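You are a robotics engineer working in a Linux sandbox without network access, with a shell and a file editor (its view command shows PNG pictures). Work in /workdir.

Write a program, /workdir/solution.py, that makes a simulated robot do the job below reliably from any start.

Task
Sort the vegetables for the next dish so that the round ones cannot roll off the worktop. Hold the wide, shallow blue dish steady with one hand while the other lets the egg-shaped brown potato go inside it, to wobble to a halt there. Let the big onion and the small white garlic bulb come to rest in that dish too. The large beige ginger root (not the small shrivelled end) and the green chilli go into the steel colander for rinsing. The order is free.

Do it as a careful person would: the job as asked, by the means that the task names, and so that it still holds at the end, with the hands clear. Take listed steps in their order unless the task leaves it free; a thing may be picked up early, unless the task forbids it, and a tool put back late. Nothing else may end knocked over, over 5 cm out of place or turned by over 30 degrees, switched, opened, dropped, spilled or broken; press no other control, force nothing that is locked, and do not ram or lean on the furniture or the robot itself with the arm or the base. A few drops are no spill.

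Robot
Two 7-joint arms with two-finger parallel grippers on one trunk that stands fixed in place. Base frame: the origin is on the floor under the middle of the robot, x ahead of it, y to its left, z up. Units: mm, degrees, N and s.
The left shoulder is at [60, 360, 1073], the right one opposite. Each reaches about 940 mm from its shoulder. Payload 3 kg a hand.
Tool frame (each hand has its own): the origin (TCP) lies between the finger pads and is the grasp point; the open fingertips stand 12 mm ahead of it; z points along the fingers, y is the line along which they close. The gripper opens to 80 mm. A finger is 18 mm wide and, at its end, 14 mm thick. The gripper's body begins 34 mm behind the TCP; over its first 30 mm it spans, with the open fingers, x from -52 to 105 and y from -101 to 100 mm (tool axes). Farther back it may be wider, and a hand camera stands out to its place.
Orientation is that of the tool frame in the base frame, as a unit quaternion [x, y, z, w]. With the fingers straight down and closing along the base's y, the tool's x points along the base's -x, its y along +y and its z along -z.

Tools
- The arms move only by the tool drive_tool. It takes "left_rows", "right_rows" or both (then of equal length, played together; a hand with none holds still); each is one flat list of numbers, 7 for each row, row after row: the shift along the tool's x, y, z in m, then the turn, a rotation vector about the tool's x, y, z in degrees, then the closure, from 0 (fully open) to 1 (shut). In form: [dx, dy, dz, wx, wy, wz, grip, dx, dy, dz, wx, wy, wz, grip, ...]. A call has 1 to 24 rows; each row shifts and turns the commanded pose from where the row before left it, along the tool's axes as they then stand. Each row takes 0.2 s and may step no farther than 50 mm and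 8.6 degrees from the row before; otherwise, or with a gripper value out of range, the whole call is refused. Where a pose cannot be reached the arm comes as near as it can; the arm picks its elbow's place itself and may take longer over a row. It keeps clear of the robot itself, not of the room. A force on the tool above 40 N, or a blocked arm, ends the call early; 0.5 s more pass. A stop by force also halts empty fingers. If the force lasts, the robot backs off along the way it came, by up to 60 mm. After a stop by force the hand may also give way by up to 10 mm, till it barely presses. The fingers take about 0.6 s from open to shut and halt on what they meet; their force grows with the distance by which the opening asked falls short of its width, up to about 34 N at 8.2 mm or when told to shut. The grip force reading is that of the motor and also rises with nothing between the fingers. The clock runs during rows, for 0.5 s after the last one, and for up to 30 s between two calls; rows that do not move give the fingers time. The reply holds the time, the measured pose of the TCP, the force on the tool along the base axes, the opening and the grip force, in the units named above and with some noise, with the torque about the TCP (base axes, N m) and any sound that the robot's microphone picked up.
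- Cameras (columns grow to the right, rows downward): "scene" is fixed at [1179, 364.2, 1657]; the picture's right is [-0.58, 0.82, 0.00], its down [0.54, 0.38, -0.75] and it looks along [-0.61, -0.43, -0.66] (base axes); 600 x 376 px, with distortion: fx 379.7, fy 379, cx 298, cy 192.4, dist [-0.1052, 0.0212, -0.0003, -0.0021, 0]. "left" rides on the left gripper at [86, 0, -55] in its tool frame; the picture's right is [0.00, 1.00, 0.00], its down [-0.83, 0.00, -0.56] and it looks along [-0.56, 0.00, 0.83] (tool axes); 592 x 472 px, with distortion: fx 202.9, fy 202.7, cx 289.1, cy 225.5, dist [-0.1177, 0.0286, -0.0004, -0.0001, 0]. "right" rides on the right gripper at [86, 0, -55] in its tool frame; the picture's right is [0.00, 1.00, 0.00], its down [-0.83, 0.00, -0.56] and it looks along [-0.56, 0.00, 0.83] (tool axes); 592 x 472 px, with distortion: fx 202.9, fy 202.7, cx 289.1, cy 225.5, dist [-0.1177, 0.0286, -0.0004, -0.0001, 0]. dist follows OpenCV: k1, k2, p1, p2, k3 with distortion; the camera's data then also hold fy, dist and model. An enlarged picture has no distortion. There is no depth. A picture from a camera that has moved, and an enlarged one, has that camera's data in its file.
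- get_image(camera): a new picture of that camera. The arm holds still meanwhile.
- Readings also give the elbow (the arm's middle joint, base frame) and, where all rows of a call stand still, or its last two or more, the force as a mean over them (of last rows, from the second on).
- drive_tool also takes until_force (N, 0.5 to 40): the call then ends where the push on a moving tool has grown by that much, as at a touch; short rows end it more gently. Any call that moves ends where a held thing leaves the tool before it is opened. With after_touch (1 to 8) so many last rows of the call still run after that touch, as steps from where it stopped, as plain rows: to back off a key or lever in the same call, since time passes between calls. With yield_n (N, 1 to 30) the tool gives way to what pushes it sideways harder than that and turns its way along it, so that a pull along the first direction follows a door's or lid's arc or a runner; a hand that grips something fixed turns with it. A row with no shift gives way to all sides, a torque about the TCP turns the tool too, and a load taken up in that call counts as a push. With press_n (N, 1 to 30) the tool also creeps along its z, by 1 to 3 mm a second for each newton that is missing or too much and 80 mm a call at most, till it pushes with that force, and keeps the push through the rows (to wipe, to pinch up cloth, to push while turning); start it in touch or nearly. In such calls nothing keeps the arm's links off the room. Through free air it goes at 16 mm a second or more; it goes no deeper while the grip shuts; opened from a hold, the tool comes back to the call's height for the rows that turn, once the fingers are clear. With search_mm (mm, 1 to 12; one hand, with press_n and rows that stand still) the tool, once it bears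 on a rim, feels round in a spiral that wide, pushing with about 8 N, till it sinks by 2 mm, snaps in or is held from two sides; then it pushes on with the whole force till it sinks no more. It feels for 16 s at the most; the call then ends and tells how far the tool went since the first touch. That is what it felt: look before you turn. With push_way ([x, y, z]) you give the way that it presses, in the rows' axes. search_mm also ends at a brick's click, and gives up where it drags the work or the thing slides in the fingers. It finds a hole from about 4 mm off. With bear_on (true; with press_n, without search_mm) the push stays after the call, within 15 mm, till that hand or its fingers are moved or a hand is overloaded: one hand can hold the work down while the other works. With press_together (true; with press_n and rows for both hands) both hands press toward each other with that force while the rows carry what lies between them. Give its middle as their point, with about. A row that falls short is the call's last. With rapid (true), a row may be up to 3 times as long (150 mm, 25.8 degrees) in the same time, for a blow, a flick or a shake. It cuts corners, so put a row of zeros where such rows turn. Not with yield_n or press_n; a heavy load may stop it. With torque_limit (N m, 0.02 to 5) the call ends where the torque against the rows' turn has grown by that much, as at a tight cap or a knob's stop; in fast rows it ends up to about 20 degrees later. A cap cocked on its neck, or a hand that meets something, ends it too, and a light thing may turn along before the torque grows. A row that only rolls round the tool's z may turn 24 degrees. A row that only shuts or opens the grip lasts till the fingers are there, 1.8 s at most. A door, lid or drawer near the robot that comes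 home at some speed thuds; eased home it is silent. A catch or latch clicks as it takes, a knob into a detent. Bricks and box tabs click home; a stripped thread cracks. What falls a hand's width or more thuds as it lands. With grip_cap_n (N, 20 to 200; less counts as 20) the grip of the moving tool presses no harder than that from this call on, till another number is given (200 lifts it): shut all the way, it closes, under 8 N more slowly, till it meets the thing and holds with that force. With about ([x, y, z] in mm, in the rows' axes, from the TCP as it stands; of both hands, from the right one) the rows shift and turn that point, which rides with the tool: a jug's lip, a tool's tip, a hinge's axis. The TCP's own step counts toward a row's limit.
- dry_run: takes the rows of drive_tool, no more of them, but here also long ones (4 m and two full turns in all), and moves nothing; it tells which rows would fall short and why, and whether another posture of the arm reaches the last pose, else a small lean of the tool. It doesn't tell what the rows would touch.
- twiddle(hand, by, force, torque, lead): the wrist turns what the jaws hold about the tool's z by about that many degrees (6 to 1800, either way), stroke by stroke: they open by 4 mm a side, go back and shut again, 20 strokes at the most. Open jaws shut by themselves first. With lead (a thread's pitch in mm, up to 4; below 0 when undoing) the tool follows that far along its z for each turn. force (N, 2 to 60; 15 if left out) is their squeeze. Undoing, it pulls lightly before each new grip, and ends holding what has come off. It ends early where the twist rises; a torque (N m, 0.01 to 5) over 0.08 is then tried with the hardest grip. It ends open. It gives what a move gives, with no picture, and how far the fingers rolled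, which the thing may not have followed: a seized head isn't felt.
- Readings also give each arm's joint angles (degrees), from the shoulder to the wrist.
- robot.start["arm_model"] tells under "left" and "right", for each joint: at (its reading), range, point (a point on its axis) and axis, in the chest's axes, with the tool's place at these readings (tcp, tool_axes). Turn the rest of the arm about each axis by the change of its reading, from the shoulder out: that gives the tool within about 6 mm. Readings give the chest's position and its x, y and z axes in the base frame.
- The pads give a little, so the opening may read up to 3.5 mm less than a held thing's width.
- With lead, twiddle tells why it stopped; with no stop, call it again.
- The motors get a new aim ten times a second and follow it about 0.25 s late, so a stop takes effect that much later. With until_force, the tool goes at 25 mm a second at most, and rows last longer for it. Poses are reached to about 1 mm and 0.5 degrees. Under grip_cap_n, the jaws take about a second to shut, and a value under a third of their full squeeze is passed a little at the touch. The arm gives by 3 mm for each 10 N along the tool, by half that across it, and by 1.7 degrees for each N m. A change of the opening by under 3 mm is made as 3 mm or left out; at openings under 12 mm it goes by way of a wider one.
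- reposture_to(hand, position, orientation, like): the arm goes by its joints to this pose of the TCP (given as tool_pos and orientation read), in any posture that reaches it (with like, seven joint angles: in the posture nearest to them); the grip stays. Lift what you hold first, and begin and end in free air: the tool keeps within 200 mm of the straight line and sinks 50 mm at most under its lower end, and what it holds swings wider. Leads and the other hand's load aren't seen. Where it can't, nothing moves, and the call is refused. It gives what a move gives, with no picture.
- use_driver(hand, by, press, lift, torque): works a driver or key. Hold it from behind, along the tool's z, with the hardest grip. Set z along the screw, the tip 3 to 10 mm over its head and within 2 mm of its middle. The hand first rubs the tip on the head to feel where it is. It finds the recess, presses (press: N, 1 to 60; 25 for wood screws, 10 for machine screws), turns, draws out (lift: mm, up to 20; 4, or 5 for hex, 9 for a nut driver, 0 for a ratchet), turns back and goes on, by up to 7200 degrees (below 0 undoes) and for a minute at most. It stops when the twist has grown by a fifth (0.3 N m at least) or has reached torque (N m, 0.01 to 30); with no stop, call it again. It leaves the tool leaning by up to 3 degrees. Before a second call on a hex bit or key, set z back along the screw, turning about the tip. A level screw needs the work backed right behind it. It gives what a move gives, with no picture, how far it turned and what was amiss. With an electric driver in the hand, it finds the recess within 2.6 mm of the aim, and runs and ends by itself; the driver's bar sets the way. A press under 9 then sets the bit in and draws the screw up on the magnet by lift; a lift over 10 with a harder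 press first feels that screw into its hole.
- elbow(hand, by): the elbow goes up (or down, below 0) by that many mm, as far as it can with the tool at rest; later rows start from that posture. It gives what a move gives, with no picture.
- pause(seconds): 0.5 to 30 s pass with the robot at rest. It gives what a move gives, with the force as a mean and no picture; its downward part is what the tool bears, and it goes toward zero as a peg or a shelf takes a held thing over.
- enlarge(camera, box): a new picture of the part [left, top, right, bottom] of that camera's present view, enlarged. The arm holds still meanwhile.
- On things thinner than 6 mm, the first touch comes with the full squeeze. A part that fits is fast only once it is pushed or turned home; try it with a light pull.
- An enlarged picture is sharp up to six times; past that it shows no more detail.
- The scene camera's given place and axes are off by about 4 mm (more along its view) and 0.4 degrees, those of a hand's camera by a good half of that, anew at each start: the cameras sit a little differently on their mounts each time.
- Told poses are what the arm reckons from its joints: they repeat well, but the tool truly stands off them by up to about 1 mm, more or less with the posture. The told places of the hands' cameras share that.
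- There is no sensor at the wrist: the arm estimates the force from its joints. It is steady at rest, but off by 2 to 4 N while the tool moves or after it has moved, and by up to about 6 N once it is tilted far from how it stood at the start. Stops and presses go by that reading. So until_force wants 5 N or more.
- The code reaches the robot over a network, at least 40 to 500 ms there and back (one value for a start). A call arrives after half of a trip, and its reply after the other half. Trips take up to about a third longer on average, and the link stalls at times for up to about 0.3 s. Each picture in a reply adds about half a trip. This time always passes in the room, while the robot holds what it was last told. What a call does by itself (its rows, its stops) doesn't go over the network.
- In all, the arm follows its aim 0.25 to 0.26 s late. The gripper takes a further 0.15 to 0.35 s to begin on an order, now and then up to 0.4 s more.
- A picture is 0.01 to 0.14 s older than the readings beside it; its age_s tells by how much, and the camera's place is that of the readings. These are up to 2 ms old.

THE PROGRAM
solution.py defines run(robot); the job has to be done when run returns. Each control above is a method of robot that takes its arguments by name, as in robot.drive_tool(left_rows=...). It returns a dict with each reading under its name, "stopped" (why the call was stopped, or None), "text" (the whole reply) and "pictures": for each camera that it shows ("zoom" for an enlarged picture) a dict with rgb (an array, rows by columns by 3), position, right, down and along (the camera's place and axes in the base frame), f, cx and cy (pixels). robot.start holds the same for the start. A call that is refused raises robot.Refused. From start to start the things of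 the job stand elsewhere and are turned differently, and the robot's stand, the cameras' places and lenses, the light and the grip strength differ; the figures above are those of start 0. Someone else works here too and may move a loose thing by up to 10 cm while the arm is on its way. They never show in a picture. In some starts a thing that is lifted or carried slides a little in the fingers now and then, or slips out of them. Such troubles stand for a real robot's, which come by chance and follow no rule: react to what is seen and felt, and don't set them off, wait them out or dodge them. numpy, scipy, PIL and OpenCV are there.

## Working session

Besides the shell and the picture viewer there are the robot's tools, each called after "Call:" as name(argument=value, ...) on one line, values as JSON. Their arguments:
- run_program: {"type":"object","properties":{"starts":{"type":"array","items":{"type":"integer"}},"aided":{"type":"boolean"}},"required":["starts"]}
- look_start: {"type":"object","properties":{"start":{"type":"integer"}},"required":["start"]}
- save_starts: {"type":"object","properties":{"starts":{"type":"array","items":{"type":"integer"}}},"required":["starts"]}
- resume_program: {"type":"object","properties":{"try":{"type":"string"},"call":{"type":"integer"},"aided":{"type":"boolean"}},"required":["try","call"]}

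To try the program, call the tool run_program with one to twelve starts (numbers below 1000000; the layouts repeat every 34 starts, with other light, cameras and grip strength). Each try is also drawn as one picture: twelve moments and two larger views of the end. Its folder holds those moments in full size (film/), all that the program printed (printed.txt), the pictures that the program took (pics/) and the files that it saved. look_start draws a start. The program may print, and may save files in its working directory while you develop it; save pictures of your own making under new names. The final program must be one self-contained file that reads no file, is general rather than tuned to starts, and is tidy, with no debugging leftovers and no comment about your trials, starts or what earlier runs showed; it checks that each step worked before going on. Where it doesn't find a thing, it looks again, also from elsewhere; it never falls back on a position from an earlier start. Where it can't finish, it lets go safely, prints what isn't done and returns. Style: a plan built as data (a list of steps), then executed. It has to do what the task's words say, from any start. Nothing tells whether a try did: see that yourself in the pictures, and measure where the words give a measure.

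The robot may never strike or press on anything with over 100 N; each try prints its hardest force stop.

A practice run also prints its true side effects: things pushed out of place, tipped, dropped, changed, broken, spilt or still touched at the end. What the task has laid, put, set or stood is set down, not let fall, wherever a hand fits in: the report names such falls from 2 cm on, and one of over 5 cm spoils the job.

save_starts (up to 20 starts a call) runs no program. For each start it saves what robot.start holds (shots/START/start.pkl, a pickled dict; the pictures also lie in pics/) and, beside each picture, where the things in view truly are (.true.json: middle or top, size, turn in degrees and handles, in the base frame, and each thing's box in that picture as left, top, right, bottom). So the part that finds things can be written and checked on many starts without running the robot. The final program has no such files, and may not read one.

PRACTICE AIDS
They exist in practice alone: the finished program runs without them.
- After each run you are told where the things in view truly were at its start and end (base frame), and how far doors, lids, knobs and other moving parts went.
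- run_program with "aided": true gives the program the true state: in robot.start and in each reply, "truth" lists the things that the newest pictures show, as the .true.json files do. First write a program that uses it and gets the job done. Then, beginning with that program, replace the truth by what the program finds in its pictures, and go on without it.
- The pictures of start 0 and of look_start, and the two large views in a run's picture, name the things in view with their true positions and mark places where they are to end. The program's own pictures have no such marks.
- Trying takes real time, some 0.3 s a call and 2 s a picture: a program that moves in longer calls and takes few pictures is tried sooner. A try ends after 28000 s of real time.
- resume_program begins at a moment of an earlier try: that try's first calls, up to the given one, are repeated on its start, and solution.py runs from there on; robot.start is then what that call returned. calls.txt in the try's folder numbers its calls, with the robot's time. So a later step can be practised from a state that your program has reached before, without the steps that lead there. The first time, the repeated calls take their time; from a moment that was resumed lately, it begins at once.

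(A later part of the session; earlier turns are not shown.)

Call:
run_program(starts=[48,49,50,51,52,53], aided=true)

```text
start 48: the program ran to its end; ended at 286 s after 172 calls; force stops 0; side effects: none; picture: runs/022_start48/film.png
truly, at the start (base frame, mm): potato middle [652.0, 339.0, 926.0], turned -74.0 degrees; serving dish middle [640.0, -50.0, 922.0], turned -90.0 degrees; onion middle [695.0, 225.0, 939.0], turned -157.0 degrees; garlic bulb middle [576.0, 213.0, 926.0], turned 35.0 degrees; ginger root middle [701.0, -263.0, 914.0], turned -11.0 degrees; colander middle [630.0, -480.0, 962.0], turned -90.0 degrees; chilli middle [590.0, -247.0, 911.0], turned 119.0 degrees
truly, at the end (base frame, mm): potato middle [663.0, -57.0, 935.0], turned -95.0 degrees; serving dish middle [640.0, -51.0, 922.0], turned -90.0 degrees; onion middle [614.0, -10.0, 969.0], turned 177.0 degrees; garlic bulb middle [610.0, -58.0, 933.0], turned -10.0 degrees; ginger root middle [623.0, -476.0, 942.0], turned -93.0 degrees; colander middle [627.0, -478.0, 962.0], turned -91.0 degrees; chilli middle [648.0, -482.0, 932.0], turned -106.0 degrees; middle burner knob middle [827.0, -350.0, 917.0], turned to 0.0 degrees (shut 0.0, open 170.0); whole chayote middle [890.0, 170.0, 952.0], turned -150.0 degrees; left burner knob middle [827.0, -230.0, 917.0], turned to 0.0 degrees (shut 0.0, open 170.0); whole chayote middle [950.0, 290.0, 955.0], turned -65.0 degrees; kitchen scale tare button middle [845.0, 443.0, 919.0], slid to -0.0 (shut 0.0, open 2.0); wooden board middle [930.0, 215.0, 911.0], turned -88.0 degrees; red silicone spatula middle [943.0, -449.0, 912.0], turned -82.0 degrees; kitchen scale middle [930.0, 500.0, 909.0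], turned -89.0 degrees; turner middle [940.0, -15.0, 910.0], turned 0.0 degrees
truly, parts that move: middle burner knob turns from 0 (shut) to 170 (open) degrees: 0 at the start, 0 to 0 on the way, 0 at the end; left burner knob turns from 0 (shut) to 170 (open) degrees: 0 at the start, 0 to 0 on the way, 0 at the end; kitchen scale tare button slides from 0 (shut) to 2 (open) mm: -0 at the start, -0 to -0 on the way, -0 at the end; right burner knob turns from 0 (shut) to 170 (open) degrees: 0 at the start, 0 to 0 on the way, 0 at the end; store cupboard door turns from 0 (shut) to 108 (open) degrees: 0 at the start, 0 to 0 on the way, 0 at the end
Setback: the fingers didn't close on the ginger as they should
All the vegetables are sorted.
END potato r24 z935 garlic r31 z933 onion r49 z969

start 49: the program ran to its end; ended at 301 s after 157 calls; force stops 0; side effects: none; picture: runs/022_start49/film.png
truly, at the start (base frame, mm): potato middle [762.0, 372.0, 926.0], turned 87.0 degrees; serving dish middle [690.0, 0.0, 922.0], turned -90.0 degrees; onion middle [743.0, 498.0, 939.0], turned -16.0 degrees; garlic bulb middle [641.0, 260.0, 926.0], turned 174.0 degrees; ginger root middle [744.0, -189.0, 914.0], turned 57.0 degrees; colander middle [680.0, -430.0, 962.0], turned -90.0 degrees; chilli middle [599.0, -238.0, 911.0], turned 167.0 degrees
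truly, at the end (base frame, mm): potato middle [714.0, 2.0, 935.0], turned -71.0 degrees; serving dish middle [690.0, -2.0, 922.0], turned -90.0 degrees; onion middle [651.0, 35.0, 967.0], turned -9.0 degrees; garlic bulb middle [661.0, -13.0, 932.0], turned 154.0 degrees; ginger root middle [676.0, -418.0, 945.0], turned 36.0 degrees; colander middle [680.0, -430.0, 962.0], turned -90.0 degrees; chilli middle [682.0, -437.0, 933.0], turned 177.0 degrees; middle burner knob middle [877.0, -300.0, 917.0], turned to 0.0 degrees (shut 0.0, open 170.0); whole chayote middle [940.0, 221.0, 952.0], turned -150.0 degrees; left burner knob middle [877.0, -180.0, 917.0], turned to 0.0 degrees (shut 0.0, open 170.0); wooden board middle [980.0, 265.0, 911.0], turned -88.0 degrees; whole chayote middle [1000.0, 340.0, 955.0], turned -65.0 degrees; kitchen scale tare button middle [895.0, 494.0, 919.0], slid to -0.0 (shut 0.0, open 2.0); red silicone spatula middle [993.0, -399.0, 912.0], turned -82.0 degrees; turner middle [990.0, 35.0, 910.0], turned 0.0 degrees
truly, parts that move: kitchen scale tare button slides from 0 (shut) to 2 (open) mm: -0 at the start, -0 to -0 on the way, -0 at the end; middle burner knob turns from 0 (shut) to 170 (open) degrees: 0 at the start, 0 to 0 on the way, 0 at the end; left burner knob turns from 0 (shut) to 170 (open) degrees: 0 at the start, 0 to 0 on the way, 0 at the end; store cupboard door turns from 0 (shut) to 108 (open) degrees: 0 at the start, 0 to 0 on the way, 0 at the end; right burner knob turns from 0 (shut) to 170 (open) degrees: 0 at the start, 0 to 0 on the way, 0 at the end
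All the vegetables are sorted.
END potato r24 z935 garlic r31 z932 onion r54 z967

start 50: the program ran to its end; ended at 253 s after 151 calls; force stops 0; side effects: none; picture: runs/022_start50/film.png
truly, at the start (base frame, mm): potato middle [558.0, 331.0, 926.0], turned -89.0 degrees; serving dish middle [640.0, -50.0, 922.0], turned -90.0 degrees; onion middle [664.0, 385.0, 939.0], turned -145.0 degrees; garlic bulb middle [661.0, 239.0, 926.0], turned 93.0 degrees; ginger root middle [701.0, -242.0, 914.0], turned 103.0 degrees; colander middle [630.0, -480.0, 962.0], turned -90.0 degrees; chilli middle [618.0, -240.0, 911.0], turned -103.0 degrees
truly, at the end (base frame, mm): potato middle [666.0, -49.0, 935.0], turned -85.0 degrees; serving dish middle [639.0, -53.0, 922.0], turned -90.0 degrees; onion middle [608.0, -14.0, 969.0], turned 171.0 degrees; garlic bulb middle [611.0, -58.0, 933.0], turned 101.0 degrees; ginger root middle [646.0, -488.0, 944.0], turned 115.0 degrees; colander middle [630.0, -480.0, 962.0], turned -90.0 degrees; chilli middle [631.0, -483.0, 934.0], turned 111.0 degrees; middle burner knob middle [827.0, -350.0, 917.0], turned to 0.0 degrees (shut 0.0, open 170.0); whole chayote middle [890.0, 171.0, 952.0], turned -150.0 degrees; left burner knob middle [827.0, -230.0, 917.0], turned to 0.0 degrees (shut 0.0, open 170.0); whole chayote middle [950.0, 290.0, 955.0], turned -65.0 degrees; kitchen scale tare button middle [845.0, 444.0, 919.0], slid to -0.0 (shut 0.0, open 2.0); wooden board middle [930.0, 215.0, 911.0], turned -88.0 degrees; red silicone spatula middle [943.0, -449.0, 912.0], turned -82.0 degrees; kitchen scale middle [930.0, 500.0, 909.0], turned -89.0 degrees; turner middle [940.0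, -15.0, 910.0], turned 0.0 degrees
truly, parts that move: middle burner knob turns from 0 (shut) to 170 (open) degrees: 0 at the start, 0 to 0 on the way, 0 at the end; left burner knob turns from 0 (shut) to 170 (open) degrees: 0 at the start, 0 to 0 on the way, 0 at the end; kitchen scale tare button slides from 0 (shut) to 2 (open) mm: -0 at the start, -0 to -0 on the way, -0 at the end; right burner knob turns from 0 (shut) to 170 (open) degrees: 0 at the start, 0 to 0 on the way, 0 at the end; store cupboard door turns from 0 (shut) to 108 (open) degrees: 0 at the start, 0 to 0 on the way, 0 at the end
All the vegetables are sorted.
END potato r27 z935 garlic r28 z933 onion r50 z969

start 51: the program ran to its end; ended at 248 s after 152 calls; force stops 0; side effects: none; picture: runs/022_start51/film.png
truly, at the start (base frame, mm): potato middle [560.0, 154.0, 926.0], turned 165.0 degrees; serving dish middle [640.0, -50.0, 922.0], turned -90.0 degrees; onion middle [724.0, 202.0, 939.0], turned 176.0 degrees; garlic bulb middle [640.0, 344.0, 926.0], turned -179.0 degrees; ginger root middle [679.0, -258.0, 914.0], turned -74.0 degrees; colander middle [630.0, -480.0, 962.0], turned -90.0 degrees; chilli middle [560.0, -240.0, 911.0], turned -90.0 degrees; left burner knob middle [827.0, -230.0, 917.0], turned to 0.0 degrees (shut 0.0, open 170.0); middle burner knob middle [827.0, -350.0, 917.0], turned to 0.0 degrees (shut 0.0, open 170.0)
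truly, at the end (base frame, mm): potato middle [661.0, -20.0, 942.0], turned -163.0 degrees; serving dish middle [640.0, -52.0, 922.0], turned -90.0 degrees; onion middle [655.0, -78.0, 946.0], turned 43.0 degrees; garlic bulb middle [607.0, -62.0, 934.0], turned 171.0 degrees; ginger root middle [623.0, -471.0, 943.0], turned -119.0 degrees; colander middle [630.0, -480.0, 962.0], turned -90.0 degrees; chilli middle [641.0, -478.0, 931.0], turned -95.0 degrees; middle burner knob middle [827.0, -350.0, 917.0], turned to 0.0 degrees (shut 0.0, open 170.0); whole chayote middle [890.0, 171.0, 952.0], turned -150.0 degrees; left burner knob middle [827.0, -230.0, 917.0], turned to 0.0 degrees (shut 0.0, open 170.0); whole chayote middle [950.0, 290.0, 955.0], turned -65.0 degrees; kitchen scale tare button middle [845.0, 444.0, 919.0], slid to -0.0 (shut 0.0, open 2.0); wooden board middle [930.0, 215.0, 911.0], turned -88.0 degrees; red silicone spatula middle [943.0, -449.0, 912.0], turned -82.0 degrees; kitchen scale middle [930.0, 500.0, 909.0], turned -89.0 degrees; turner middle [940.0, -15.0, 910.0], turned 0.0 degrees
truly, parts that move: left burner knob turns from 0 (shut) to 170 (open) degrees: 0 at the start, 0 to 0 on the way, 0 at the end; middle burner knob turns from 0 (shut) to 170 (open) degrees: 0 at the start, 0 to 0 on the way, 0 at the end; kitchen scale tare button slides from 0 (shut) to 2 (open) mm: -0 at the start, -0 to -0 on the way, -0 at the end; right burner knob turns from 0 (shut) to 170 (open) degrees: 0 at the start, 0 to 0 on the way, 0 at the end; store cupboard door turns from 0 (shut) to 108 (open) degrees: 0 at the start, 0 to 0 on the way, 0 at the end
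All the vegetables are sorted.
END potato r38 z942 garlic r34 z934 onion r30 z946

start 52: the program ran to its end; ended at 273 s after 154 calls; force stops 0; side effects: none; picture: runs/022_start52/film.png
truly, at the start (base frame, mm): potato middle [609.0, 413.0, 926.0], turned -81.0 degrees; serving dish middle [680.0, -25.0, 922.0], turned 174.0 degrees; onion middle [628.0, 237.0, 939.0], turned 136.0 degrees; garlic bulb middle [793.0, 312.0, 926.0], turned 141.0 degrees; ginger root middle [763.0, -260.0, 914.0], turned 155.0 degrees; colander middle [680.0, -480.0, 962.0], turned -90.0 degrees; chilli middle [639.0, -249.0, 911.0], turned -70.0 degrees
truly, at the end (base frame, mm): potato middle [703.0, -14.0, 934.0], turned -59.0 degrees; serving dish middle [680.0, -27.0, 922.0], turned 174.0 degrees; onion middle [672.0, -69.0, 957.0], turned 21.0 degrees; garlic bulb middle [647.0, -31.0, 934.0], turned 125.0 degrees; ginger root middle [667.0, -466.0, 942.0], turned -111.0 degrees; colander middle [680.0, -481.0, 962.0], turned -90.0 degrees; chilli middle [686.0, -480.0, 933.0], turned -93.0 degrees; middle burner knob middle [877.0, -350.0, 917.0], turned to 0.0 degrees (shut 0.0, open 170.0); whole chayote middle [940.0, 170.0, 952.0], turned -150.0 degrees; left burner knob middle [877.0, -230.0, 917.0], turned to 0.0 degrees (shut 0.0, open 170.0); kitchen scale tare button middle [895.0, 443.0, 919.0], slid to -0.0 (shut 0.0, open 2.0); whole chayote middle [1000.0, 290.0, 955.0], turned -65.0 degrees; wooden board middle [980.0, 215.0, 911.0], turned -88.0 degrees; red silicone spatula middle [993.0, -449.0, 912.0], turned -82.0 degrees
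truly, parts that move: middle burner knob turns from 0 (shut) to 170 (open) degrees: 0 at the start, 0 to 0 on the way, 0 at the end; left burner knob turns from 0 (shut) to 170 (open) degrees: 0 at the start, 0 to 0 on the way, 0 at the end; kitchen scale tare button slides from 0 (shut) to 2 (open) mm: -0 at the start, -0 to -0 on the way, -0 at the end; store cupboard door turns from 0 (shut) to 108 (open) degrees: 0 at the start, 0 to 0 on the way, 0 at the end; right burner knob turns from 0 (shut) to 170 (open) degrees: 0 at the start, 0 to 0 on the way, 0 at the end
All the vegetables are sorted.
END potato r26 z934 garlic r33 z934 onion r43 z957

start 53: the program ran to its end; ended at 318 s after 168 calls; force stops 0; side effects: none; picture: runs/022_start53/film.png
truly, at the start (base frame, mm): potato middle [576.0, 242.0, 926.0], turned -107.0 degrees; serving dish middle [640.0, -50.0, 922.0], turned -90.0 degrees; onion middle [685.0, 321.0, 939.0], turned 55.0 degrees; garlic bulb middle [599.0, 141.0, 926.0], turned 164.0 degrees; ginger root middle [672.0, -256.0, 914.0], turned -96.0 degrees; colander middle [608.0, -529.0, 962.0], turned 91.0 degrees; chilli middle [543.0, -258.0, 911.0], turned 61.0 degrees; middle burner knob middle [827.0, -350.0, 917.0], turned to 0.0 degrees (shut 0.0, open 170.0); left burner knob middle [827.0, -230.0, 917.0], turned to 0.0 degrees (shut 0.0, open 170.0)
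truly, at the end (base frame, mm): potato middle [653.0, -31.0, 936.0], turned -142.0 degrees; serving dish middle [640.0, -51.0, 922.0], turned -90.0 degrees; onion middle [655.0, -90.0, 956.0], turned -43.0 degrees; garlic bulb middle [607.0, -76.0, 938.0], turned -177.0 degrees; ginger root middle [608.0, -525.0, 945.0], turned -80.0 degrees; colander middle [608.0, -529.0, 962.0], turned 91.0 degrees; chilli middle [591.0, -522.0, 932.0], turned 61.0 degrees; middle burner knob middle [827.0, -350.0, 917.0], turned to 0.0 degrees (shut 0.0, open 170.0); whole chayote middle [890.0, 171.0, 952.0], turned -150.0 degrees; left burner knob middle [827.0, -230.0, 917.0], turned to 0.0 degrees (shut 0.0, open 170.0); whole chayote middle [950.0, 290.0, 955.0], turned -65.0 degrees; kitchen scale tare button middle [845.0, 444.0, 919.0], slid to -0.0 (shut 0.0, open 2.0); wooden board middle [930.0, 215.0, 911.0], turned -88.0 degrees; red silicone spatula middle [943.0, -449.0, 912.0], turned -82.0 degrees; kitchen scale middle [930.0, 500.0, 909.0], turned -89.0 degrees; turner middle [940.0, -15.0, 910.0], turned 0.0 degrees
truly, parts that move: middle burner knob turns from 0 (shut) to 170 (open) degrees: 0 at the start, 0 to 0 on the way, 0 at the end; left burner knob turns from 0 (shut) to 170 (open) degrees: 0 at the start, 0 to 0 on the way, 0 at the end; kitchen scale tare button slides from 0 (shut) to 2 (open) mm: -0 at the start, -0 to -0 on the way, -0 at the end; store cupboard door turns from 0 (shut) to 108 (open) degrees: 0 at the start, 0 to 0 on the way, 0 at the end; right burner knob turns from 0 (shut) to 170 (open) degrees: 0 at the start, 0 to 0 on the way, 0 at the end
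END? no: way out ginger [16.  0.  0.]
All the vegetables are sorted.
END potato r24 z936 garlic r41 z938 onion r42 z956
```

```bash
cd /workdir; ls; ls dev runs | head -100; cat dev/build.sh; wc -l dev/p*.py; cat dev/p1_data.py
```

```text
dev
dev_v1
dev_v2
pics
runs
shots
solution.py
start0
view
dev:
build.sh
data.py
e1.py
e2.py
e3.py
e4.py
geo.py
gremlin.py
hooks.py
lib0.py
lib0q.py
mc.py
mont.py
p1_data.py
p2_vision.py
p3_plan.py
p4_job.py
pads.py
show.py
stats.py
t_all.py
t_chi.py
t_col.py
t_col2.py
t_core.py
t_dbg.py
t_dish.py
t_g2.py
t_g3.py
t_gar.py
t_garlic.py
t_garlic2.py
t_moves.py
t_ov.py
t_pad.py
t_peep.py
t_plan.py
t_rest.py
t_scene.py
t_vis.py
t_wood.py
table.py

runs:
002_start14
003_start16
004_start0
008_start104
008_start105
008_start117
008_start119
008_start37
008_start51
008_start69
008_start85
009_start0
010_start0
011_start1
011_start2
011_start3
011_start4
012_start3
012_start5
012_start6
012_start7
013_start10
013_start11
013_start12
013_start13
013_start14
013_start15
013_start8
013_start9
014_start16
014_start17
014_start18
014_start19
015_start16
015_start9
016_start34
016_start35
016_start36
016_start37
016_start38
016_start39
017_start16
018_start40
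018_start41
018_start42
018_start43
018_start44
018_start45
018_start46
018_start47
019_start68
019_start69
019_start70
019_start71
019_start72
#!/bin/sh
cd /workdir
{ cat dev/p1_data.py; echo; cat dev/p2_vision.py dev/p3_plan.py dev/p4_job.py; [ "$1" = dbg ] && cat dev/hooks.py; } > solution.py
python3 -c "import ast;ast.parse(open('solution.py').read())" && wc -l solution.py
  198 dev/p1_data.py
  360 dev/p2_vision.py
  296 dev/p3_plan.py
  510 dev/p4_job.py
   20 dev/pads.py
 1384 total
"""Sort the vegetables: the round ones into the blue dish, ginger and chilli into the colander.

The hand cameras find everything. What they see is drawn into a height map, over which the
hand's poses are chosen. Units are mm, degrees and N. A pose is (x, y, z, yaw, pitch, roll) of
the TCP in the base frame; with all angles zero the fingers point down and close along y.
"""
from contextlib import suppress
from dataclasses import dataclass, field

import cv2
import numpy as np
from scipy import ndimage
from scipy.signal import fftconvolve
from scipy.spatial.transform import Rotation


# ---------------------------------------------------------------------------------- the plan

@dataclass(frozen=True)
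class Step:
    vegetable: str
    vessel: str
    seat: tuple = None          # its place from the vessel's middle; the lowest free one if None
    steadied: bool = False      # the other hand holds the vessel meanwhile


# The garlic goes to one side of the dish's floor and stops the potato from taking all of it.
PLAN = [
    Step("chilli", "colander"),
    Step("ginger", "colander"),
    Step("garlic", "dish", seat=(-30, -6)),
    Step("potato", "dish", steadied=True),
    Step("onion", "dish"),
]


# ------------------------------------------------------------------ what the things are like

WORKTOP = 900.0
WORK_DEPTH = (450.0, 930.0)     # the range of x in which things are looked for
WORK_WIDTH = (-900.0, 660.0)    # and the range of y
LOW_CLUTTER = 932.0             # hob, knobs, board and scale all end below this height


@dataclass(frozen=True)
class Kind:
    """A vegetable. Its colours are log ratios, taken against the worktop's."""
    shape: str                  # "ball", "egg" or "flat"
    warm: tuple                 # range of red over blue
    green: tuple                # range of green over red and blue
    core: tuple                 # range of the radius of the largest circle in its outline
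    length: tuple               # range of its outline's length
    waist: float                # height of its widest section
    top: float                  # height of its highest point
    grip: float                 # height of the TCP that takes it
    squeeze: float


KINDS = {
    "potato": Kind("egg", (0.33, 1.0), (0.04, 0.2), (26.5, 42), (62, 112), 26, 53, 29, 30),
    "onion": Kind("ball", (0.11, 0.36), (0.025, 0.12), (27, 46), (62, 100), 32, 78, 38, 30),
    "garlic": Kind("ball", (0.03, 0.16), (-0.03, 0.028), (27, 27), (54, 54), 15, 51, 21, 25),
    "ginger": Kind("flat", (0.30, 1.0), (0.04, 0.2), (10, 26.5), (55, 112), 13, 28, 20, 30),
    "chilli": Kind("flat", (-0.15, 0.45), (0.17, 1.5), (5, 14), (75, 140), 10, 22, 16, 20),
}

# The vessels' inner faces as (radius, height), from the middle to the rim.
PROFILES = {
    "dish": np.array([(0, 905), (47, 905), (80, 940), (115, 945)], float),
    "colander": np.array([(0, 915), (55, 915), (71, 926), (82, 939), (92, 954), (99, 969),
                          (104.5, 984), (108.5, 998), (111, 1012), (112, 1025), (120, 1025)], float),
}
HANDLE_REACH, HANDLE_HALF_WIDTH = 151.0, 36.0
SPREAD = {"dish": 66, "colander": 0}        # how far from the middle a vegetable may be let go
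WELL = {"dish": 78, "colander": 100}        # how far from the middle it may end

# A hand has no room at a vegetable this near the colander's middle, till that is drawn so far aside.
COLANDER_SHELTER, COLANDER_SHIFT = 188.0, 40.0


@dataclass(frozen=True)
class RimHold:
    """How a vessel is pinched by its rim."""
    radius: float
    height: float
    lean: float                 # of the hand, outward
    opening: float
    widths: tuple               # range of what the fingers then close on
    squeeze: float = 20.0


RIM_HOLDS = {"dish": RimHold(96, 943, 30, 66, (10, 40)), "colander": RimHold(115, 1020, 5, 44, (3, 25))}


# -------------------------------------------------------------------- what the robot is like

SIDES = {"left": 1, "right": -1}
OTHER = {"left": "right", "right": "left"}
FULL_OPENING = 80.0
RELEASE_GAP = 13.0              # by how much the fingers open to let a thing go
LOOK_HEIGHT = 1065.0            # of the TCP, with the fingers clear over the colander
HOVER = 66.0                    # how far over a grip the hand takes its last look
SIGHT = 150.0                   # how far ahead of the TCP a vessel is best seen
SHOULDER = np.array([60.0, 360.0, 1073.0])
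UPPER_ARM, FOREARM, WRIST_OFFSET, HAND_LENGTH = 326.6, 392.8, 88.0, 207.0

# Where each hand waits (the first pose), and from where it looks over the worktop.
LOOKOUTS = {
    "left": np.array([(690, 250, 1170, 0, 8, 0), (690, 60, 1130, 0, 0, 0),
                      (720, 370, 1110, 0, 0, 0), (620, 220, 1220, 0, 8, 0)], float),
    "right": np.array([(690, -350, 1180, 0, 8, 0), (690, -170, 1130, 0, 0, 0),
                       (680, -600, 1180, 0, 5, 0), (620, -300, 1230, 0, 8, 0)], float),
}

# The top and outer edges of a fully open finger pad, along the hand camera's own axes.
PAD_OUTLINE = np.array([(36.5, 25.8, 91.4), (46.6, 26.1, 91.4), (53.1, 38.0, 91.4), (47.4, 48.6, 91.4)])


def block(xs, ys, zs, spacing=5.0, far_xs=None):
    """Points on the faces of a block whose extent in x may taper to far_xs."""
    counts = [int(np.ceil(abs(b - a) / spacing)) + 1 for a, b in (far_xs or xs, ys, zs)]
    unit = np.stack(np.meshgrid(*[np.linspace(0, 1, n) for n in counts]), -1).reshape(-1, 3)
    u, v, w = unit[((unit == 0) | (unit == 1)).any(1)].T
    low, high = np.outer(xs, 1 - w) + np.outer(far_xs or xs, w)
    return np.column_stack([low + u * (high - low), np.interp(v, (0, 1), ys), np.interp(w, (0, 1), zs)])


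# The hand in its tool frame: the finger on the side of +y when shut, and all that is rigid.
FINGER = np.vstack([block((-9, 9), (0, 14), (12, -8), 4.5), block((-10, 10), (4, 20), (-8, -20)),
                    block((-11, 11), (6, 26), (-20, -34))])
BODY_PARTS = [
    block((-17, 17), (-101, 101), (-34, -64), 6, far_xs=(-26, 26)),      # palm
    block((-26, 26), (-102, 102), (-64, -100), 9, far_xs=(-32, 32)),
    block((-52, -30), (-18, 18), (-37, -80), 7),                         # box on its back
    block((78, 100), (-12, 12), (-47, -60), 6, far_xs=(76, 106)),        # camera
    block((30, 106), (-12, 12), (-60, -100), 9),
    block((-36, 36), (-92, 92), (-105, -160), 14),                       # wrist
    block((-48, 48), (-48, 48), (-105, -290), 16),
]
BODY = np.vstack(BODY_PARTS)


class Setback(Exception):
    """A step didn't work, and may be tried again."""


def rotation(angles):
    """The tool's axes, as columns, for one or many (yaw, pitch, roll)."""
    turns = np.asarray(angles, float) * (1, 1, -1)
    return Rotation.from_euler("ZYX", turns, degrees=True).as_matrix() @ np.diag([-1.0, 1.0, -1.0])


def to_base(pose, points):
    return points @ rotation(pose[3:]).T + pose[:3]


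def to_tool(pose, points):
    return (points - pose[:3]) @ rotation(pose[3:])


def at_height(poses, height):
    poses = poses.copy()
    poses[..., 2] = height
    return poses


def fingers(opening):
    finger = FINGER + (0, opening / 2, 0)
    return [finger, finger * (1, -1, 1)]


def hand_points(opening):
    return np.vstack([*fingers(opening), BODY])


def heading(degrees):
    """Level unit vectors in the given directions."""
    angle = np.radians(degrees)
    return np.stack([np.cos(angle), np.sin(angle), np.zeros_like(angle)], -1)


def unit(vectors):
    return vectors / np.linalg.norm(vectors, axis=-1, keepdims=True)


def wrapped(degrees):
    return (degrees + 180) % 360 - 180


def level_gap(a, b):
    """The distance between points, seen from above."""
    return np.hypot(a[..., 0] - b[..., 0], a[..., 1] - b[..., 1])


def lattice(*axes):
    return np.stack(np.meshgrid(*axes, indexing="ij"), -1).astype(float)
```

```bash
cd /workdir; cat dev/p2_vision.py
```

```text
# ------------------------------------------------------------------------------------ seeing

LIGHT, WARM, GREEN = range(3)
CHANNELS = np.array([(1 / 3, 1 / 3, 1 / 3), (1, 0, -1), (-0.5, 1, -0.5)], np.float32)


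@dataclass
class Vessel:
    centre: np.ndarray          # the middle of its rim
    handles: float = None       # the direction of its handles, if it has any


@dataclass
class Vegetable:
    centre: np.ndarray          # the middle of its widest section
    spots: np.ndarray           # that section, as (x, y) from the centre
    bulge: np.ndarray           # its thickness at each spot, from 0 at the edge to 1
    core: float                 # the radius of the largest circle in the section
    vessel: str = None          # the vessel that it lies in

    def surface(self, rise):
        """Its upper face, or its lower one if rise is negative."""
        return self.centre + np.column_stack([self.spots, rise * self.bulge])


def to_pixels(picture, seen):
    """Column and row of points that are given along the camera's own axes."""
    x, y = (seen[..., i] / np.maximum(seen[..., 2], 1.0) for i in (0, 1))
    k1, k2, p1, p2, k3 = picture["dist"]
    r2 = x * x + y * y
    gain = 1 + r2 * (k1 + r2 * (k2 + r2 * k3))
    column = picture["f"] * (x * gain + 2 * p1 * x * y + p2 * (r2 + 2 * x * x)) + picture["cx"]
    row = picture["fy"] * (y * gain + 2 * p2 * x * y + p1 * (r2 + 2 * y * y)) + picture["cy"]
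    return np.clip(np.stack([column, row], -1) - 0.5, -1e4, 1e4)


def read_off(image, pixels):
    """The image's values at these pixels; NaN outside it."""
    places = pixels[..., ::-1].reshape(-1, 2).T
    return ndimage.map_coordinates(image, places, order=1, cval=np.nan).reshape(pixels.shape[:-1])


def climb(score, start, spans):
    """The best point near start, searched in ever finer lattices, and its score."""
    for span in spans:
        points = start + lattice(*[np.linspace(-s, s, 9 if s else 1) for s in span]).reshape(-1, 3)
        scores = score(points)
        start = points[scores.argmax()]
    return start, scores.max()


def mount_error(picture):
    """How far a hand camera sits off its told place, from where it sees the open pads."""
    shade = np.sqrt(cv2.GaussianBlur(picture["rgb"].mean(-1), (0, 0), 0.8))
    sides = np.diff(PAD_OUTLINE, axis=0)
    edge = PAD_OUTLINE[:-1] + np.linspace(0.2, 0.8, 8)[:, None, None] * sides
    outward = 0.7 * unit(np.cross(sides, (0, 0, 1)))
    outside, inside = (np.vstack([p.reshape(-1, 3), p.reshape(-1, 3) * (-1, 1, 1)])
                       for p in (edge + outward, edge - outward))

    def contrast(errors):
        light, dark = (read_off(shade, to_pixels(picture, p - errors[:, None])) for p in (outside, inside))
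        return np.tanh((light - dark) / 4).mean(1)

    errors = lattice(np.arange(-6, 6.1, 0.8), np.arange(-6, 6.1, 0.8), np.arange(-9, 9.1, 1.8)).reshape(-1, 3)
    error, match = climb(contrast, errors[contrast(errors).argmax()], [(0.8, 0.8, 1.6)])
    return error if match > 0.35 else np.zeros(3)


class View:
    """A picture, from which colours are read at points of the room."""

    def __init__(self, picture, error, hand_parts):
        self.picture = picture
        self.axes = np.array([picture["right"], picture["down"], picture["along"]])
        self.origin = picture["position"] + error @ self.axes
        rgb = cv2.GaussianBlur(picture["rgb"].astype(np.float32), (0, 0), 1.0)
        colours = np.log(rgb + 8) @ CHANNELS.T
        hidden = np.zeros(rgb.shape[:2], np.uint8)
        for part in hand_parts:
            ahead = part[(part - self.origin) @ self.axes[2] > 20]
            if len(ahead):
                cv2.fillConvexPoly(hidden, cv2.convexHull(self.pixels(ahead).round().astype(np.int32)), 1)
        colours[cv2.dilate(hidden, np.ones((7, 7), np.uint8)) > 0] = np.nan
        self.colours = colours - self.worktop_colour(colours, rgb.max(-1))

    def worktop_colour(self, colours, brightest):
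        pixels = self.pixels(self.plane(WORKTOP, 6.0, front=WORK_DEPTH[0] + 100))
        found = np.stack([read_off(colours[..., c], pixels) for c in range(3)], -1)
        plain = (abs(found[..., WARM]) < 0.3) & (abs(found[..., GREEN]) < 0.08)
        unclipped = plain & (read_off(brightest, pixels) < 250)
        found = found[unclipped if unclipped.sum() > 50 else plain]
        if len(found) == 0:
            return np.array([5.3, 0.07, 0.01], np.float32)
        return np.median(found[found[:, LIGHT] >= np.percentile(found[:, LIGHT], 40)], 0)

    def pixels(self, points):
        return to_pixels(self.picture, (points - self.origin) @ self.axes.T)

    def colour(self, points, channel):
        return read_off(self.colours[..., channel], self.pixels(points))

    def plane(self, height, spacing, front=WORK_DEPTH[0]):
        """A level lattice over the part of the worktop that lies under the camera."""
        reach = max(2.2 * (self.origin[2] - height) - 100, 250)
        ends = np.clip(self.origin[1] + np.array([-reach, reach]), *WORK_WIDTH).round()
        return lattice(np.arange(front, WORK_DEPTH[1], spacing), np.arange(*ends, spacing), [height])[:, :, 0]

    def slid_to(self, points, height):
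        """The points moved along their lines of sight to another height."""
        rays = points - self.origin
        return self.origin + rays * ((height - self.origin[2]) / rays[..., 2:])

    def slant(self, points):
        return level_gap(points, self.origin) / np.maximum(self.origin[2] - points[..., 2], 1)

    def ring_steps(self, centres, spokes, radius, gap, channel):
        """By how much a colour rises outward across rings, at each spoke."""
        inner, outer = (self.colour(centres[:, None] + spokes * r, channel) for r in (radius - gap, radius + gap))
        return outer - inner


def ring_mean(values, least):
    """The mean round each ring, lowered where less than the share least of it is in view."""
    seen = np.isfinite(values).sum(-1)
    return np.nansum(values, -1) / np.maximum(seen, least * values.shape[-1])


def find_dish(view):
    spokes = heading(np.arange(0, 360, 5))

    def rim(centres, gap=1.5, every=1):
        return ring_mean(np.tanh(view.ring_steps(centres, spokes[::every], 114.0, gap, WARM)), 0.5)

    centres = view.plane(944.0, 8.0).reshape(-1, 3)
    centre, _ = climb(lambda c: rim(c, 4), centres[rim(centres, 8, 3).argmax()], [(10, 10, 0)])
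    centre, _ = climb(rim, centre, [(4, 4, 0), (1, 1, 0)])
    return Vessel(centre) if rim(centre[None], 4)[0] > 0.45 else None


def find_colander(view):
    """Steel mirrors what is near it, so the colander is found by the edges that run round its rim."""
    points = view.plane(1022.0, 2.0)
    ahead, aside = np.gradient(view.colour(points, LIGHT))
    edges = np.nan_to_num(ahead + 1j * aside) ** 2
    edges *= coloured(view, points, (-0.15, 0.3), (-0.1, 0.1)) / (abs(edges) + 0.02 ** 2)
    offsets = lattice(*[np.arange(-122, 123, 2)] * 2) @ (1, 1j)
    ring = (abs(abs(offsets) - 115) <= 6) * np.exp(-2j * np.angle(offsets))
    in_view = np.maximum(fftconvolve(np.isfinite(ahead + aside), abs(ring), "same"), 0.55 * abs(ring).sum())
    matches = fftconvolve(edges, ring, "same").real / in_view
    spokes = heading(np.arange(0, 360, 3))

    def rim(centres):
        inner = np.tanh(view.ring_steps(centres, spokes, 112.0, 1.5, LIGHT) / 0.2)
        outer = np.tanh(view.ring_steps(centres, spokes, 119.5, 1.0, LIGHT) / 0.2)
        return ring_mean(inner + abs(outer), 0.45)

    centre, sharpness = climb(rim, points.reshape(-1, 3)[matches.argmax()], [(5, 5, 0), (1, 1, 0)])
    if matches.max() < 0.5 or sharpness < 0.45:
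        return None
    return Vessel(centre, find_handles(view, centre))


def find_handles(view, centre):
    """The direction in which thin wires stand out from the rim; None if there are none in view."""
    ways = np.arange(0, 360, 2.0)
    out, aside = heading(ways)[:, None], heading(ways + 90)[:, None]
    along = np.linspace(0, 1, 8)[:, None]
    wires = [(146 * out + (40 * along - 20) * aside, out)]
    wires += [((122 + 16 * along) * out + side * (32 - 2 * along) * aside, aside) for side in (-1, 1)]
    ridges = []
    for wire, across in wires:
        cuts = np.stack([view.colour(centre + wire + shift * across, LIGHT) for shift in (-5, -2, 0, 2, 5)])
        ridges.append(np.tanh((np.minimum(cuts[0], cuts[-1]) - cuts[1:-1].min(0)) / 0.1))
    both = np.hstack(ridges).reshape(2, len(ways) // 2, -1)
    scores = ring_mean(np.hstack(both), 0.5)
    return ways[scores.argmax()] if scores.max() > 0.3 else None


def find_vessel(view, name):
    """The vessel, if it is seen steeply enough for its place to be trusted; else None."""
    vessel = find_dish(view) if name == "dish" else find_colander(view)
    return vessel if vessel and view.slant(vessel.centre) < 1.5 else None


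def coloured(view, points, warm, green):
    warmth, greenness = view.colour(points, WARM), view.colour(points, GREEN)
    return (warm[0] < warmth) & (warmth < warm[1]) & (green[0] < greenness) & (greenness < green[1])


def depth_in(mask):
    return cv2.distanceTransform(mask.astype(np.uint8), cv2.DIST_L2, cv2.DIST_MASK_PRECISE)


def patches(mask, neck):
    """The parts of a mask that hang together by more than a neck of that radius."""
    cores, _ = ndimage.label(depth_in(mask) > neck)
    pad = int(2 * neck) + 4
    for label, box in enumerate(ndimage.find_objects(cores), 1):
        window = tuple(slice(max(s.start - pad, 0), s.stop + pad) for s in box)
        yield window, mask[window] & (depth_in(cores[window] != label) <= 1.4 * neck + 2)


def section_of(view, kind, points, mask):
    """The widest section of a vegetable, whose flanks widen its outline in a slanted view."""
    slant = np.arccos(-unit(points - view.origin)[..., 2:])
    flank = np.tan(slant / 2) * (0, 0, kind.waist)
    section = mask.copy()
    for shifted in (points + flank, points - flank):
        cells = view.slid_to(shifted, points[0, 0, 2]) - points[0, 0]
        section &= read_off(mask.astype(float), cells[..., 1::-1]) > 0.5
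    return section


def vegetable_with(points, section):
    centre = points[section].mean(0)
    depth = depth_in(np.pad(section, 1))[1:-1, 1:-1][section]
    bulge = np.sqrt(1 - (1 - depth / depth.max()) ** 2)
    return Vegetable(centre, (points[section] - centre)[:, :2], bulge, depth.max())


def vegetable_at(centre, surface, vessel_name):
    """The vegetable that has these points on its surface."""
    points = centre + lattice(*[np.arange(-80, 81)] * 2, [0])[:, :, 0]
    section = np.zeros(points.shape[:2], np.uint8)
    cv2.fillConvexPoly(section, cv2.convexHull((surface - points[0, 0])[:, 1::-1].round().astype(np.int32)), 1)
    seen = vegetable_with(points, section > 0)
    seen.vessel = vessel_name
    return seen


def find_by_outline(view, kind, dish):
    """All whole patches of this vegetable's colour and shape, the largest first."""
    points = view.plane(WORKTOP + kind.waist, 1.0)
    mask = coloured(view, points, kind.warm, kind.green)
    if kind.warm[0] > 0.25:
        in_dish = dish is not None and level_gap(view.slid_to(points, dish.centre[2]), dish.centre) < 110
        mask &= ~wooden(view, points) | in_dish
    mask = ndimage.binary_fill_holes(ndimage.binary_closing(mask, iterations=2))
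    in_view = depth_in(np.pad(np.isfinite(view.colour(points, LIGHT)), 1))[1:-1, 1:-1] > 4
    found = []
    for window, patch in patches(mask, 0.55 * kind.core[0]):
        section = section_of(view, kind, points[window], patch)
        core = depth_in(np.pad(section, 1)).max()
        if 0.75 * kind.core[0] <= core <= kind.core[1] and in_view[window][patch].all():
            seen = vegetable_with(points[window], section)
            length = np.ptp(seen.spots @ heading(np.arange(0, 180, 10))[:, :2].T, axis=0).max()
            plump = patch.sum() / cv2.contourArea(cv2.convexHull(np.argwhere(patch)))
            if kind.length[0] <= length <= kind.length[1] and (plump > 0.92 or kind.shape == "flat"):
                found.append(seen)
    return sorted(found, key=lambda seen: -len(seen.spots))


def broad_parts(mask, radius):
    """What is left of a mask without its parts that are thinner than twice the radius."""
    return mask & (depth_in(depth_in(mask) <= radius) <= 1.4 * radius + 2)


def wooden(view, points):
    """Where the picture shows the board, whose wood is redder than potato and ginger."""
    warmth, greenness = (ndimage.uniform_filter(np.nan_to_num(view.colour(points, c)), 7) for c in (WARM, GREEN))
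    spacing = points[1, 0, 0] - points[0, 0, 0]
    return broad_parts((warmth > 0.3) & (greenness < 0.11 * warmth), 11 / spacing)


def find_garlic(view, kind):
    """White on white, the garlic is found as a ball that is a little warmer than its ground."""
    radius, turns = kind.core[0], heading(np.arange(0, 360, 10))

    def spokes(centres):
        sight = unit(centres - view.origin)
        first = unit(np.cross(sight, (1, 0, 0)))
        return turns[:, :1] * first[:, None] + turns[:, 1:2] * np.cross(sight, first)[:, None]

    def outline(centres, gap):
        rays = spokes(centres)
        inside = np.hstack([centres[:, None] + share * radius * rays[:, ::2] for share in (0.3, 0.65)])
        steps = view.ring_steps(centres, rays, radius, gap, WARM)
        edge = ring_mean(np.tanh(-steps / 0.06) * (steps < 0.15), 1.0)      # brown neighbours don't count
        return edge * coloured(view, inside, kind.warm, kind.green).mean(1)

    def lone_bulb(centres):
        """Over 1 for a bulb on the light worktop, or for one that is partly hidden in the blue dish."""
        around = centres[:, None] + 1.6 * radius * spokes(centres)
        warmth, alike = view.colour(around, WARM), coloured(view, around, (0.04, kind.warm[1]), kind.green)
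        dark = (view.colour(around, LIGHT) < -1.1) & (abs(warmth) < 0.3)
        demand = np.where((warmth < -0.3).mean(1) > 0.5, 0.25, 0.45)
        return outline(centres, 6) * np.maximum(1 - (alike + 3 * dark).mean(1), 0) / demand

    centres = view.plane(WORKTOP + kind.waist, 4.0).reshape(-1, 3)
    centres = centres[coloured(view, centres, kind.warm, kind.green)]
    if len(centres) == 0:
        return []
    centre, match = climb(lone_bulb, centres[lone_bulb(centres).argmax()], [(4, 4, 0)])
    centre, _ = climb(lambda c: outline(c, 2.5), centre, [(4, 4, 0), (1, 1, 0)])
    points = centre + lattice(*[np.arange(-radius, radius + 1)] * 2, [0])[:, :, 0]
    return [vegetable_with(points, level_gap(points, centre) <= radius)] if match > 1 else []


def find_vegetables(view, name, vessels):
    """All that look like this vegetable, at the height at which they rest; those on the worktop first."""
    kind = KINDS[name]
    found = find_garlic(view, kind) if name == "garlic" else find_by_outline(view, kind, vessels.get("dish"))
    for seen in found:
        for vessel_name, vessel in vessels.items():
            profile = PROFILES[vessel_name]
            at_rim = view.slid_to(seen.centre, max(profile[-1, 1], seen.centre[2]))
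            if level_gap(at_rim, vessel.centre) < profile[-1, 0] - 8:
                seen.vessel = vessel_name
                for _ in range(3):
                    underside = seen.surface(-kind.waist)
                    sunk = np.interp(level_gap(underside, vessel.centre), *profile.T) - underside[:, 2]
                    seen.centre = view.slid_to(seen.centre, seen.centre[2] + 0.7 * sunk.max())
    found = [seen for seen in found if view.slant(seen.centre) < 1.35 and is_credible(name, seen)]
    return sorted(found, key=lambda seen: seen.vessel is not None)


def is_credible(name, seen):
    """In the dish a thing may lie on its narrow side. The colander gleams like garlic and mirrors brown."""
    if seen.vessel == "colander" and (name == "garlic" or seen.centre[2] > 975):
        return False
    return seen.vessel == "dish" or seen.core >= KINDS[name].core[0]


def peeps_out(view, kind, centre, floor):
    """Whether a patch of a vegetable's colour shows in a vessel, where others may hide its outline."""
    points = centre * (1, 1, 0) + lattice(*[np.arange(-90, 91)] * 2, [floor + kind.top / 2])[:, :, 0]
    patch = coloured(view, points, kind.warm, kind.green) & (level_gap(points, centre) < 90)
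    return depth_in(patch).max() > 0.3 * kind.core[0]


def stirs(earlier, later, centre):
    """Whether anything in a vessel has moved between two pictures from one place."""
    points = centre * (1, 1, 0) + lattice(*[np.arange(-70, 71, 2)] * 2, [WORKTOP + 40])
    return (abs(later.colour(points, WARM) - earlier.colour(points, WARM)) > 0.2).sum() > 10


def find_board(view):
    """The x of the board's front edge, behind which the worktop is cluttered; or None."""
    points = view.plane(WORKTOP + 22, 2.0)
    wood = points[wooden(view, points) & wooden(view, points - (0, 0, 22))]
    return np.percentile(wood[:, 0], 1) if len(wood) > 1000 else None


def find_chayotes(view):
    """Points on top of the big green fruit that aren't part of the job."""
    points = view.plane(WORKTOP + 55, 2.0)
    low, high = (coloured(view, points + (0, 0, rise), (0.35, 1.0), (0.22, 1.0)) for rise in (-12, 12))
    return points[broad_parts(low & high, 7) & (view.slant(points) < 1)] + (0, 0, 31)


def find_wall(view):
    """The y of the dark seam along which the worktop meets the side wall, or None."""
    ys = view.origin[1] + np.arange(120, 480, 2.0)
    light = view.colour(lattice(np.arange(620, 800, 6.0), ys, [WORKTOP])[:, :, 0], LIGHT)
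    seam = np.nan_to_num(np.minimum(light[:, :-16], light[:, 16:]) - light[:, 8:-8])
    depth = np.percentile(seam, 30, axis=0)
    return ys[8 + depth.argmax()] if depth.max() > 0.02 else None
```

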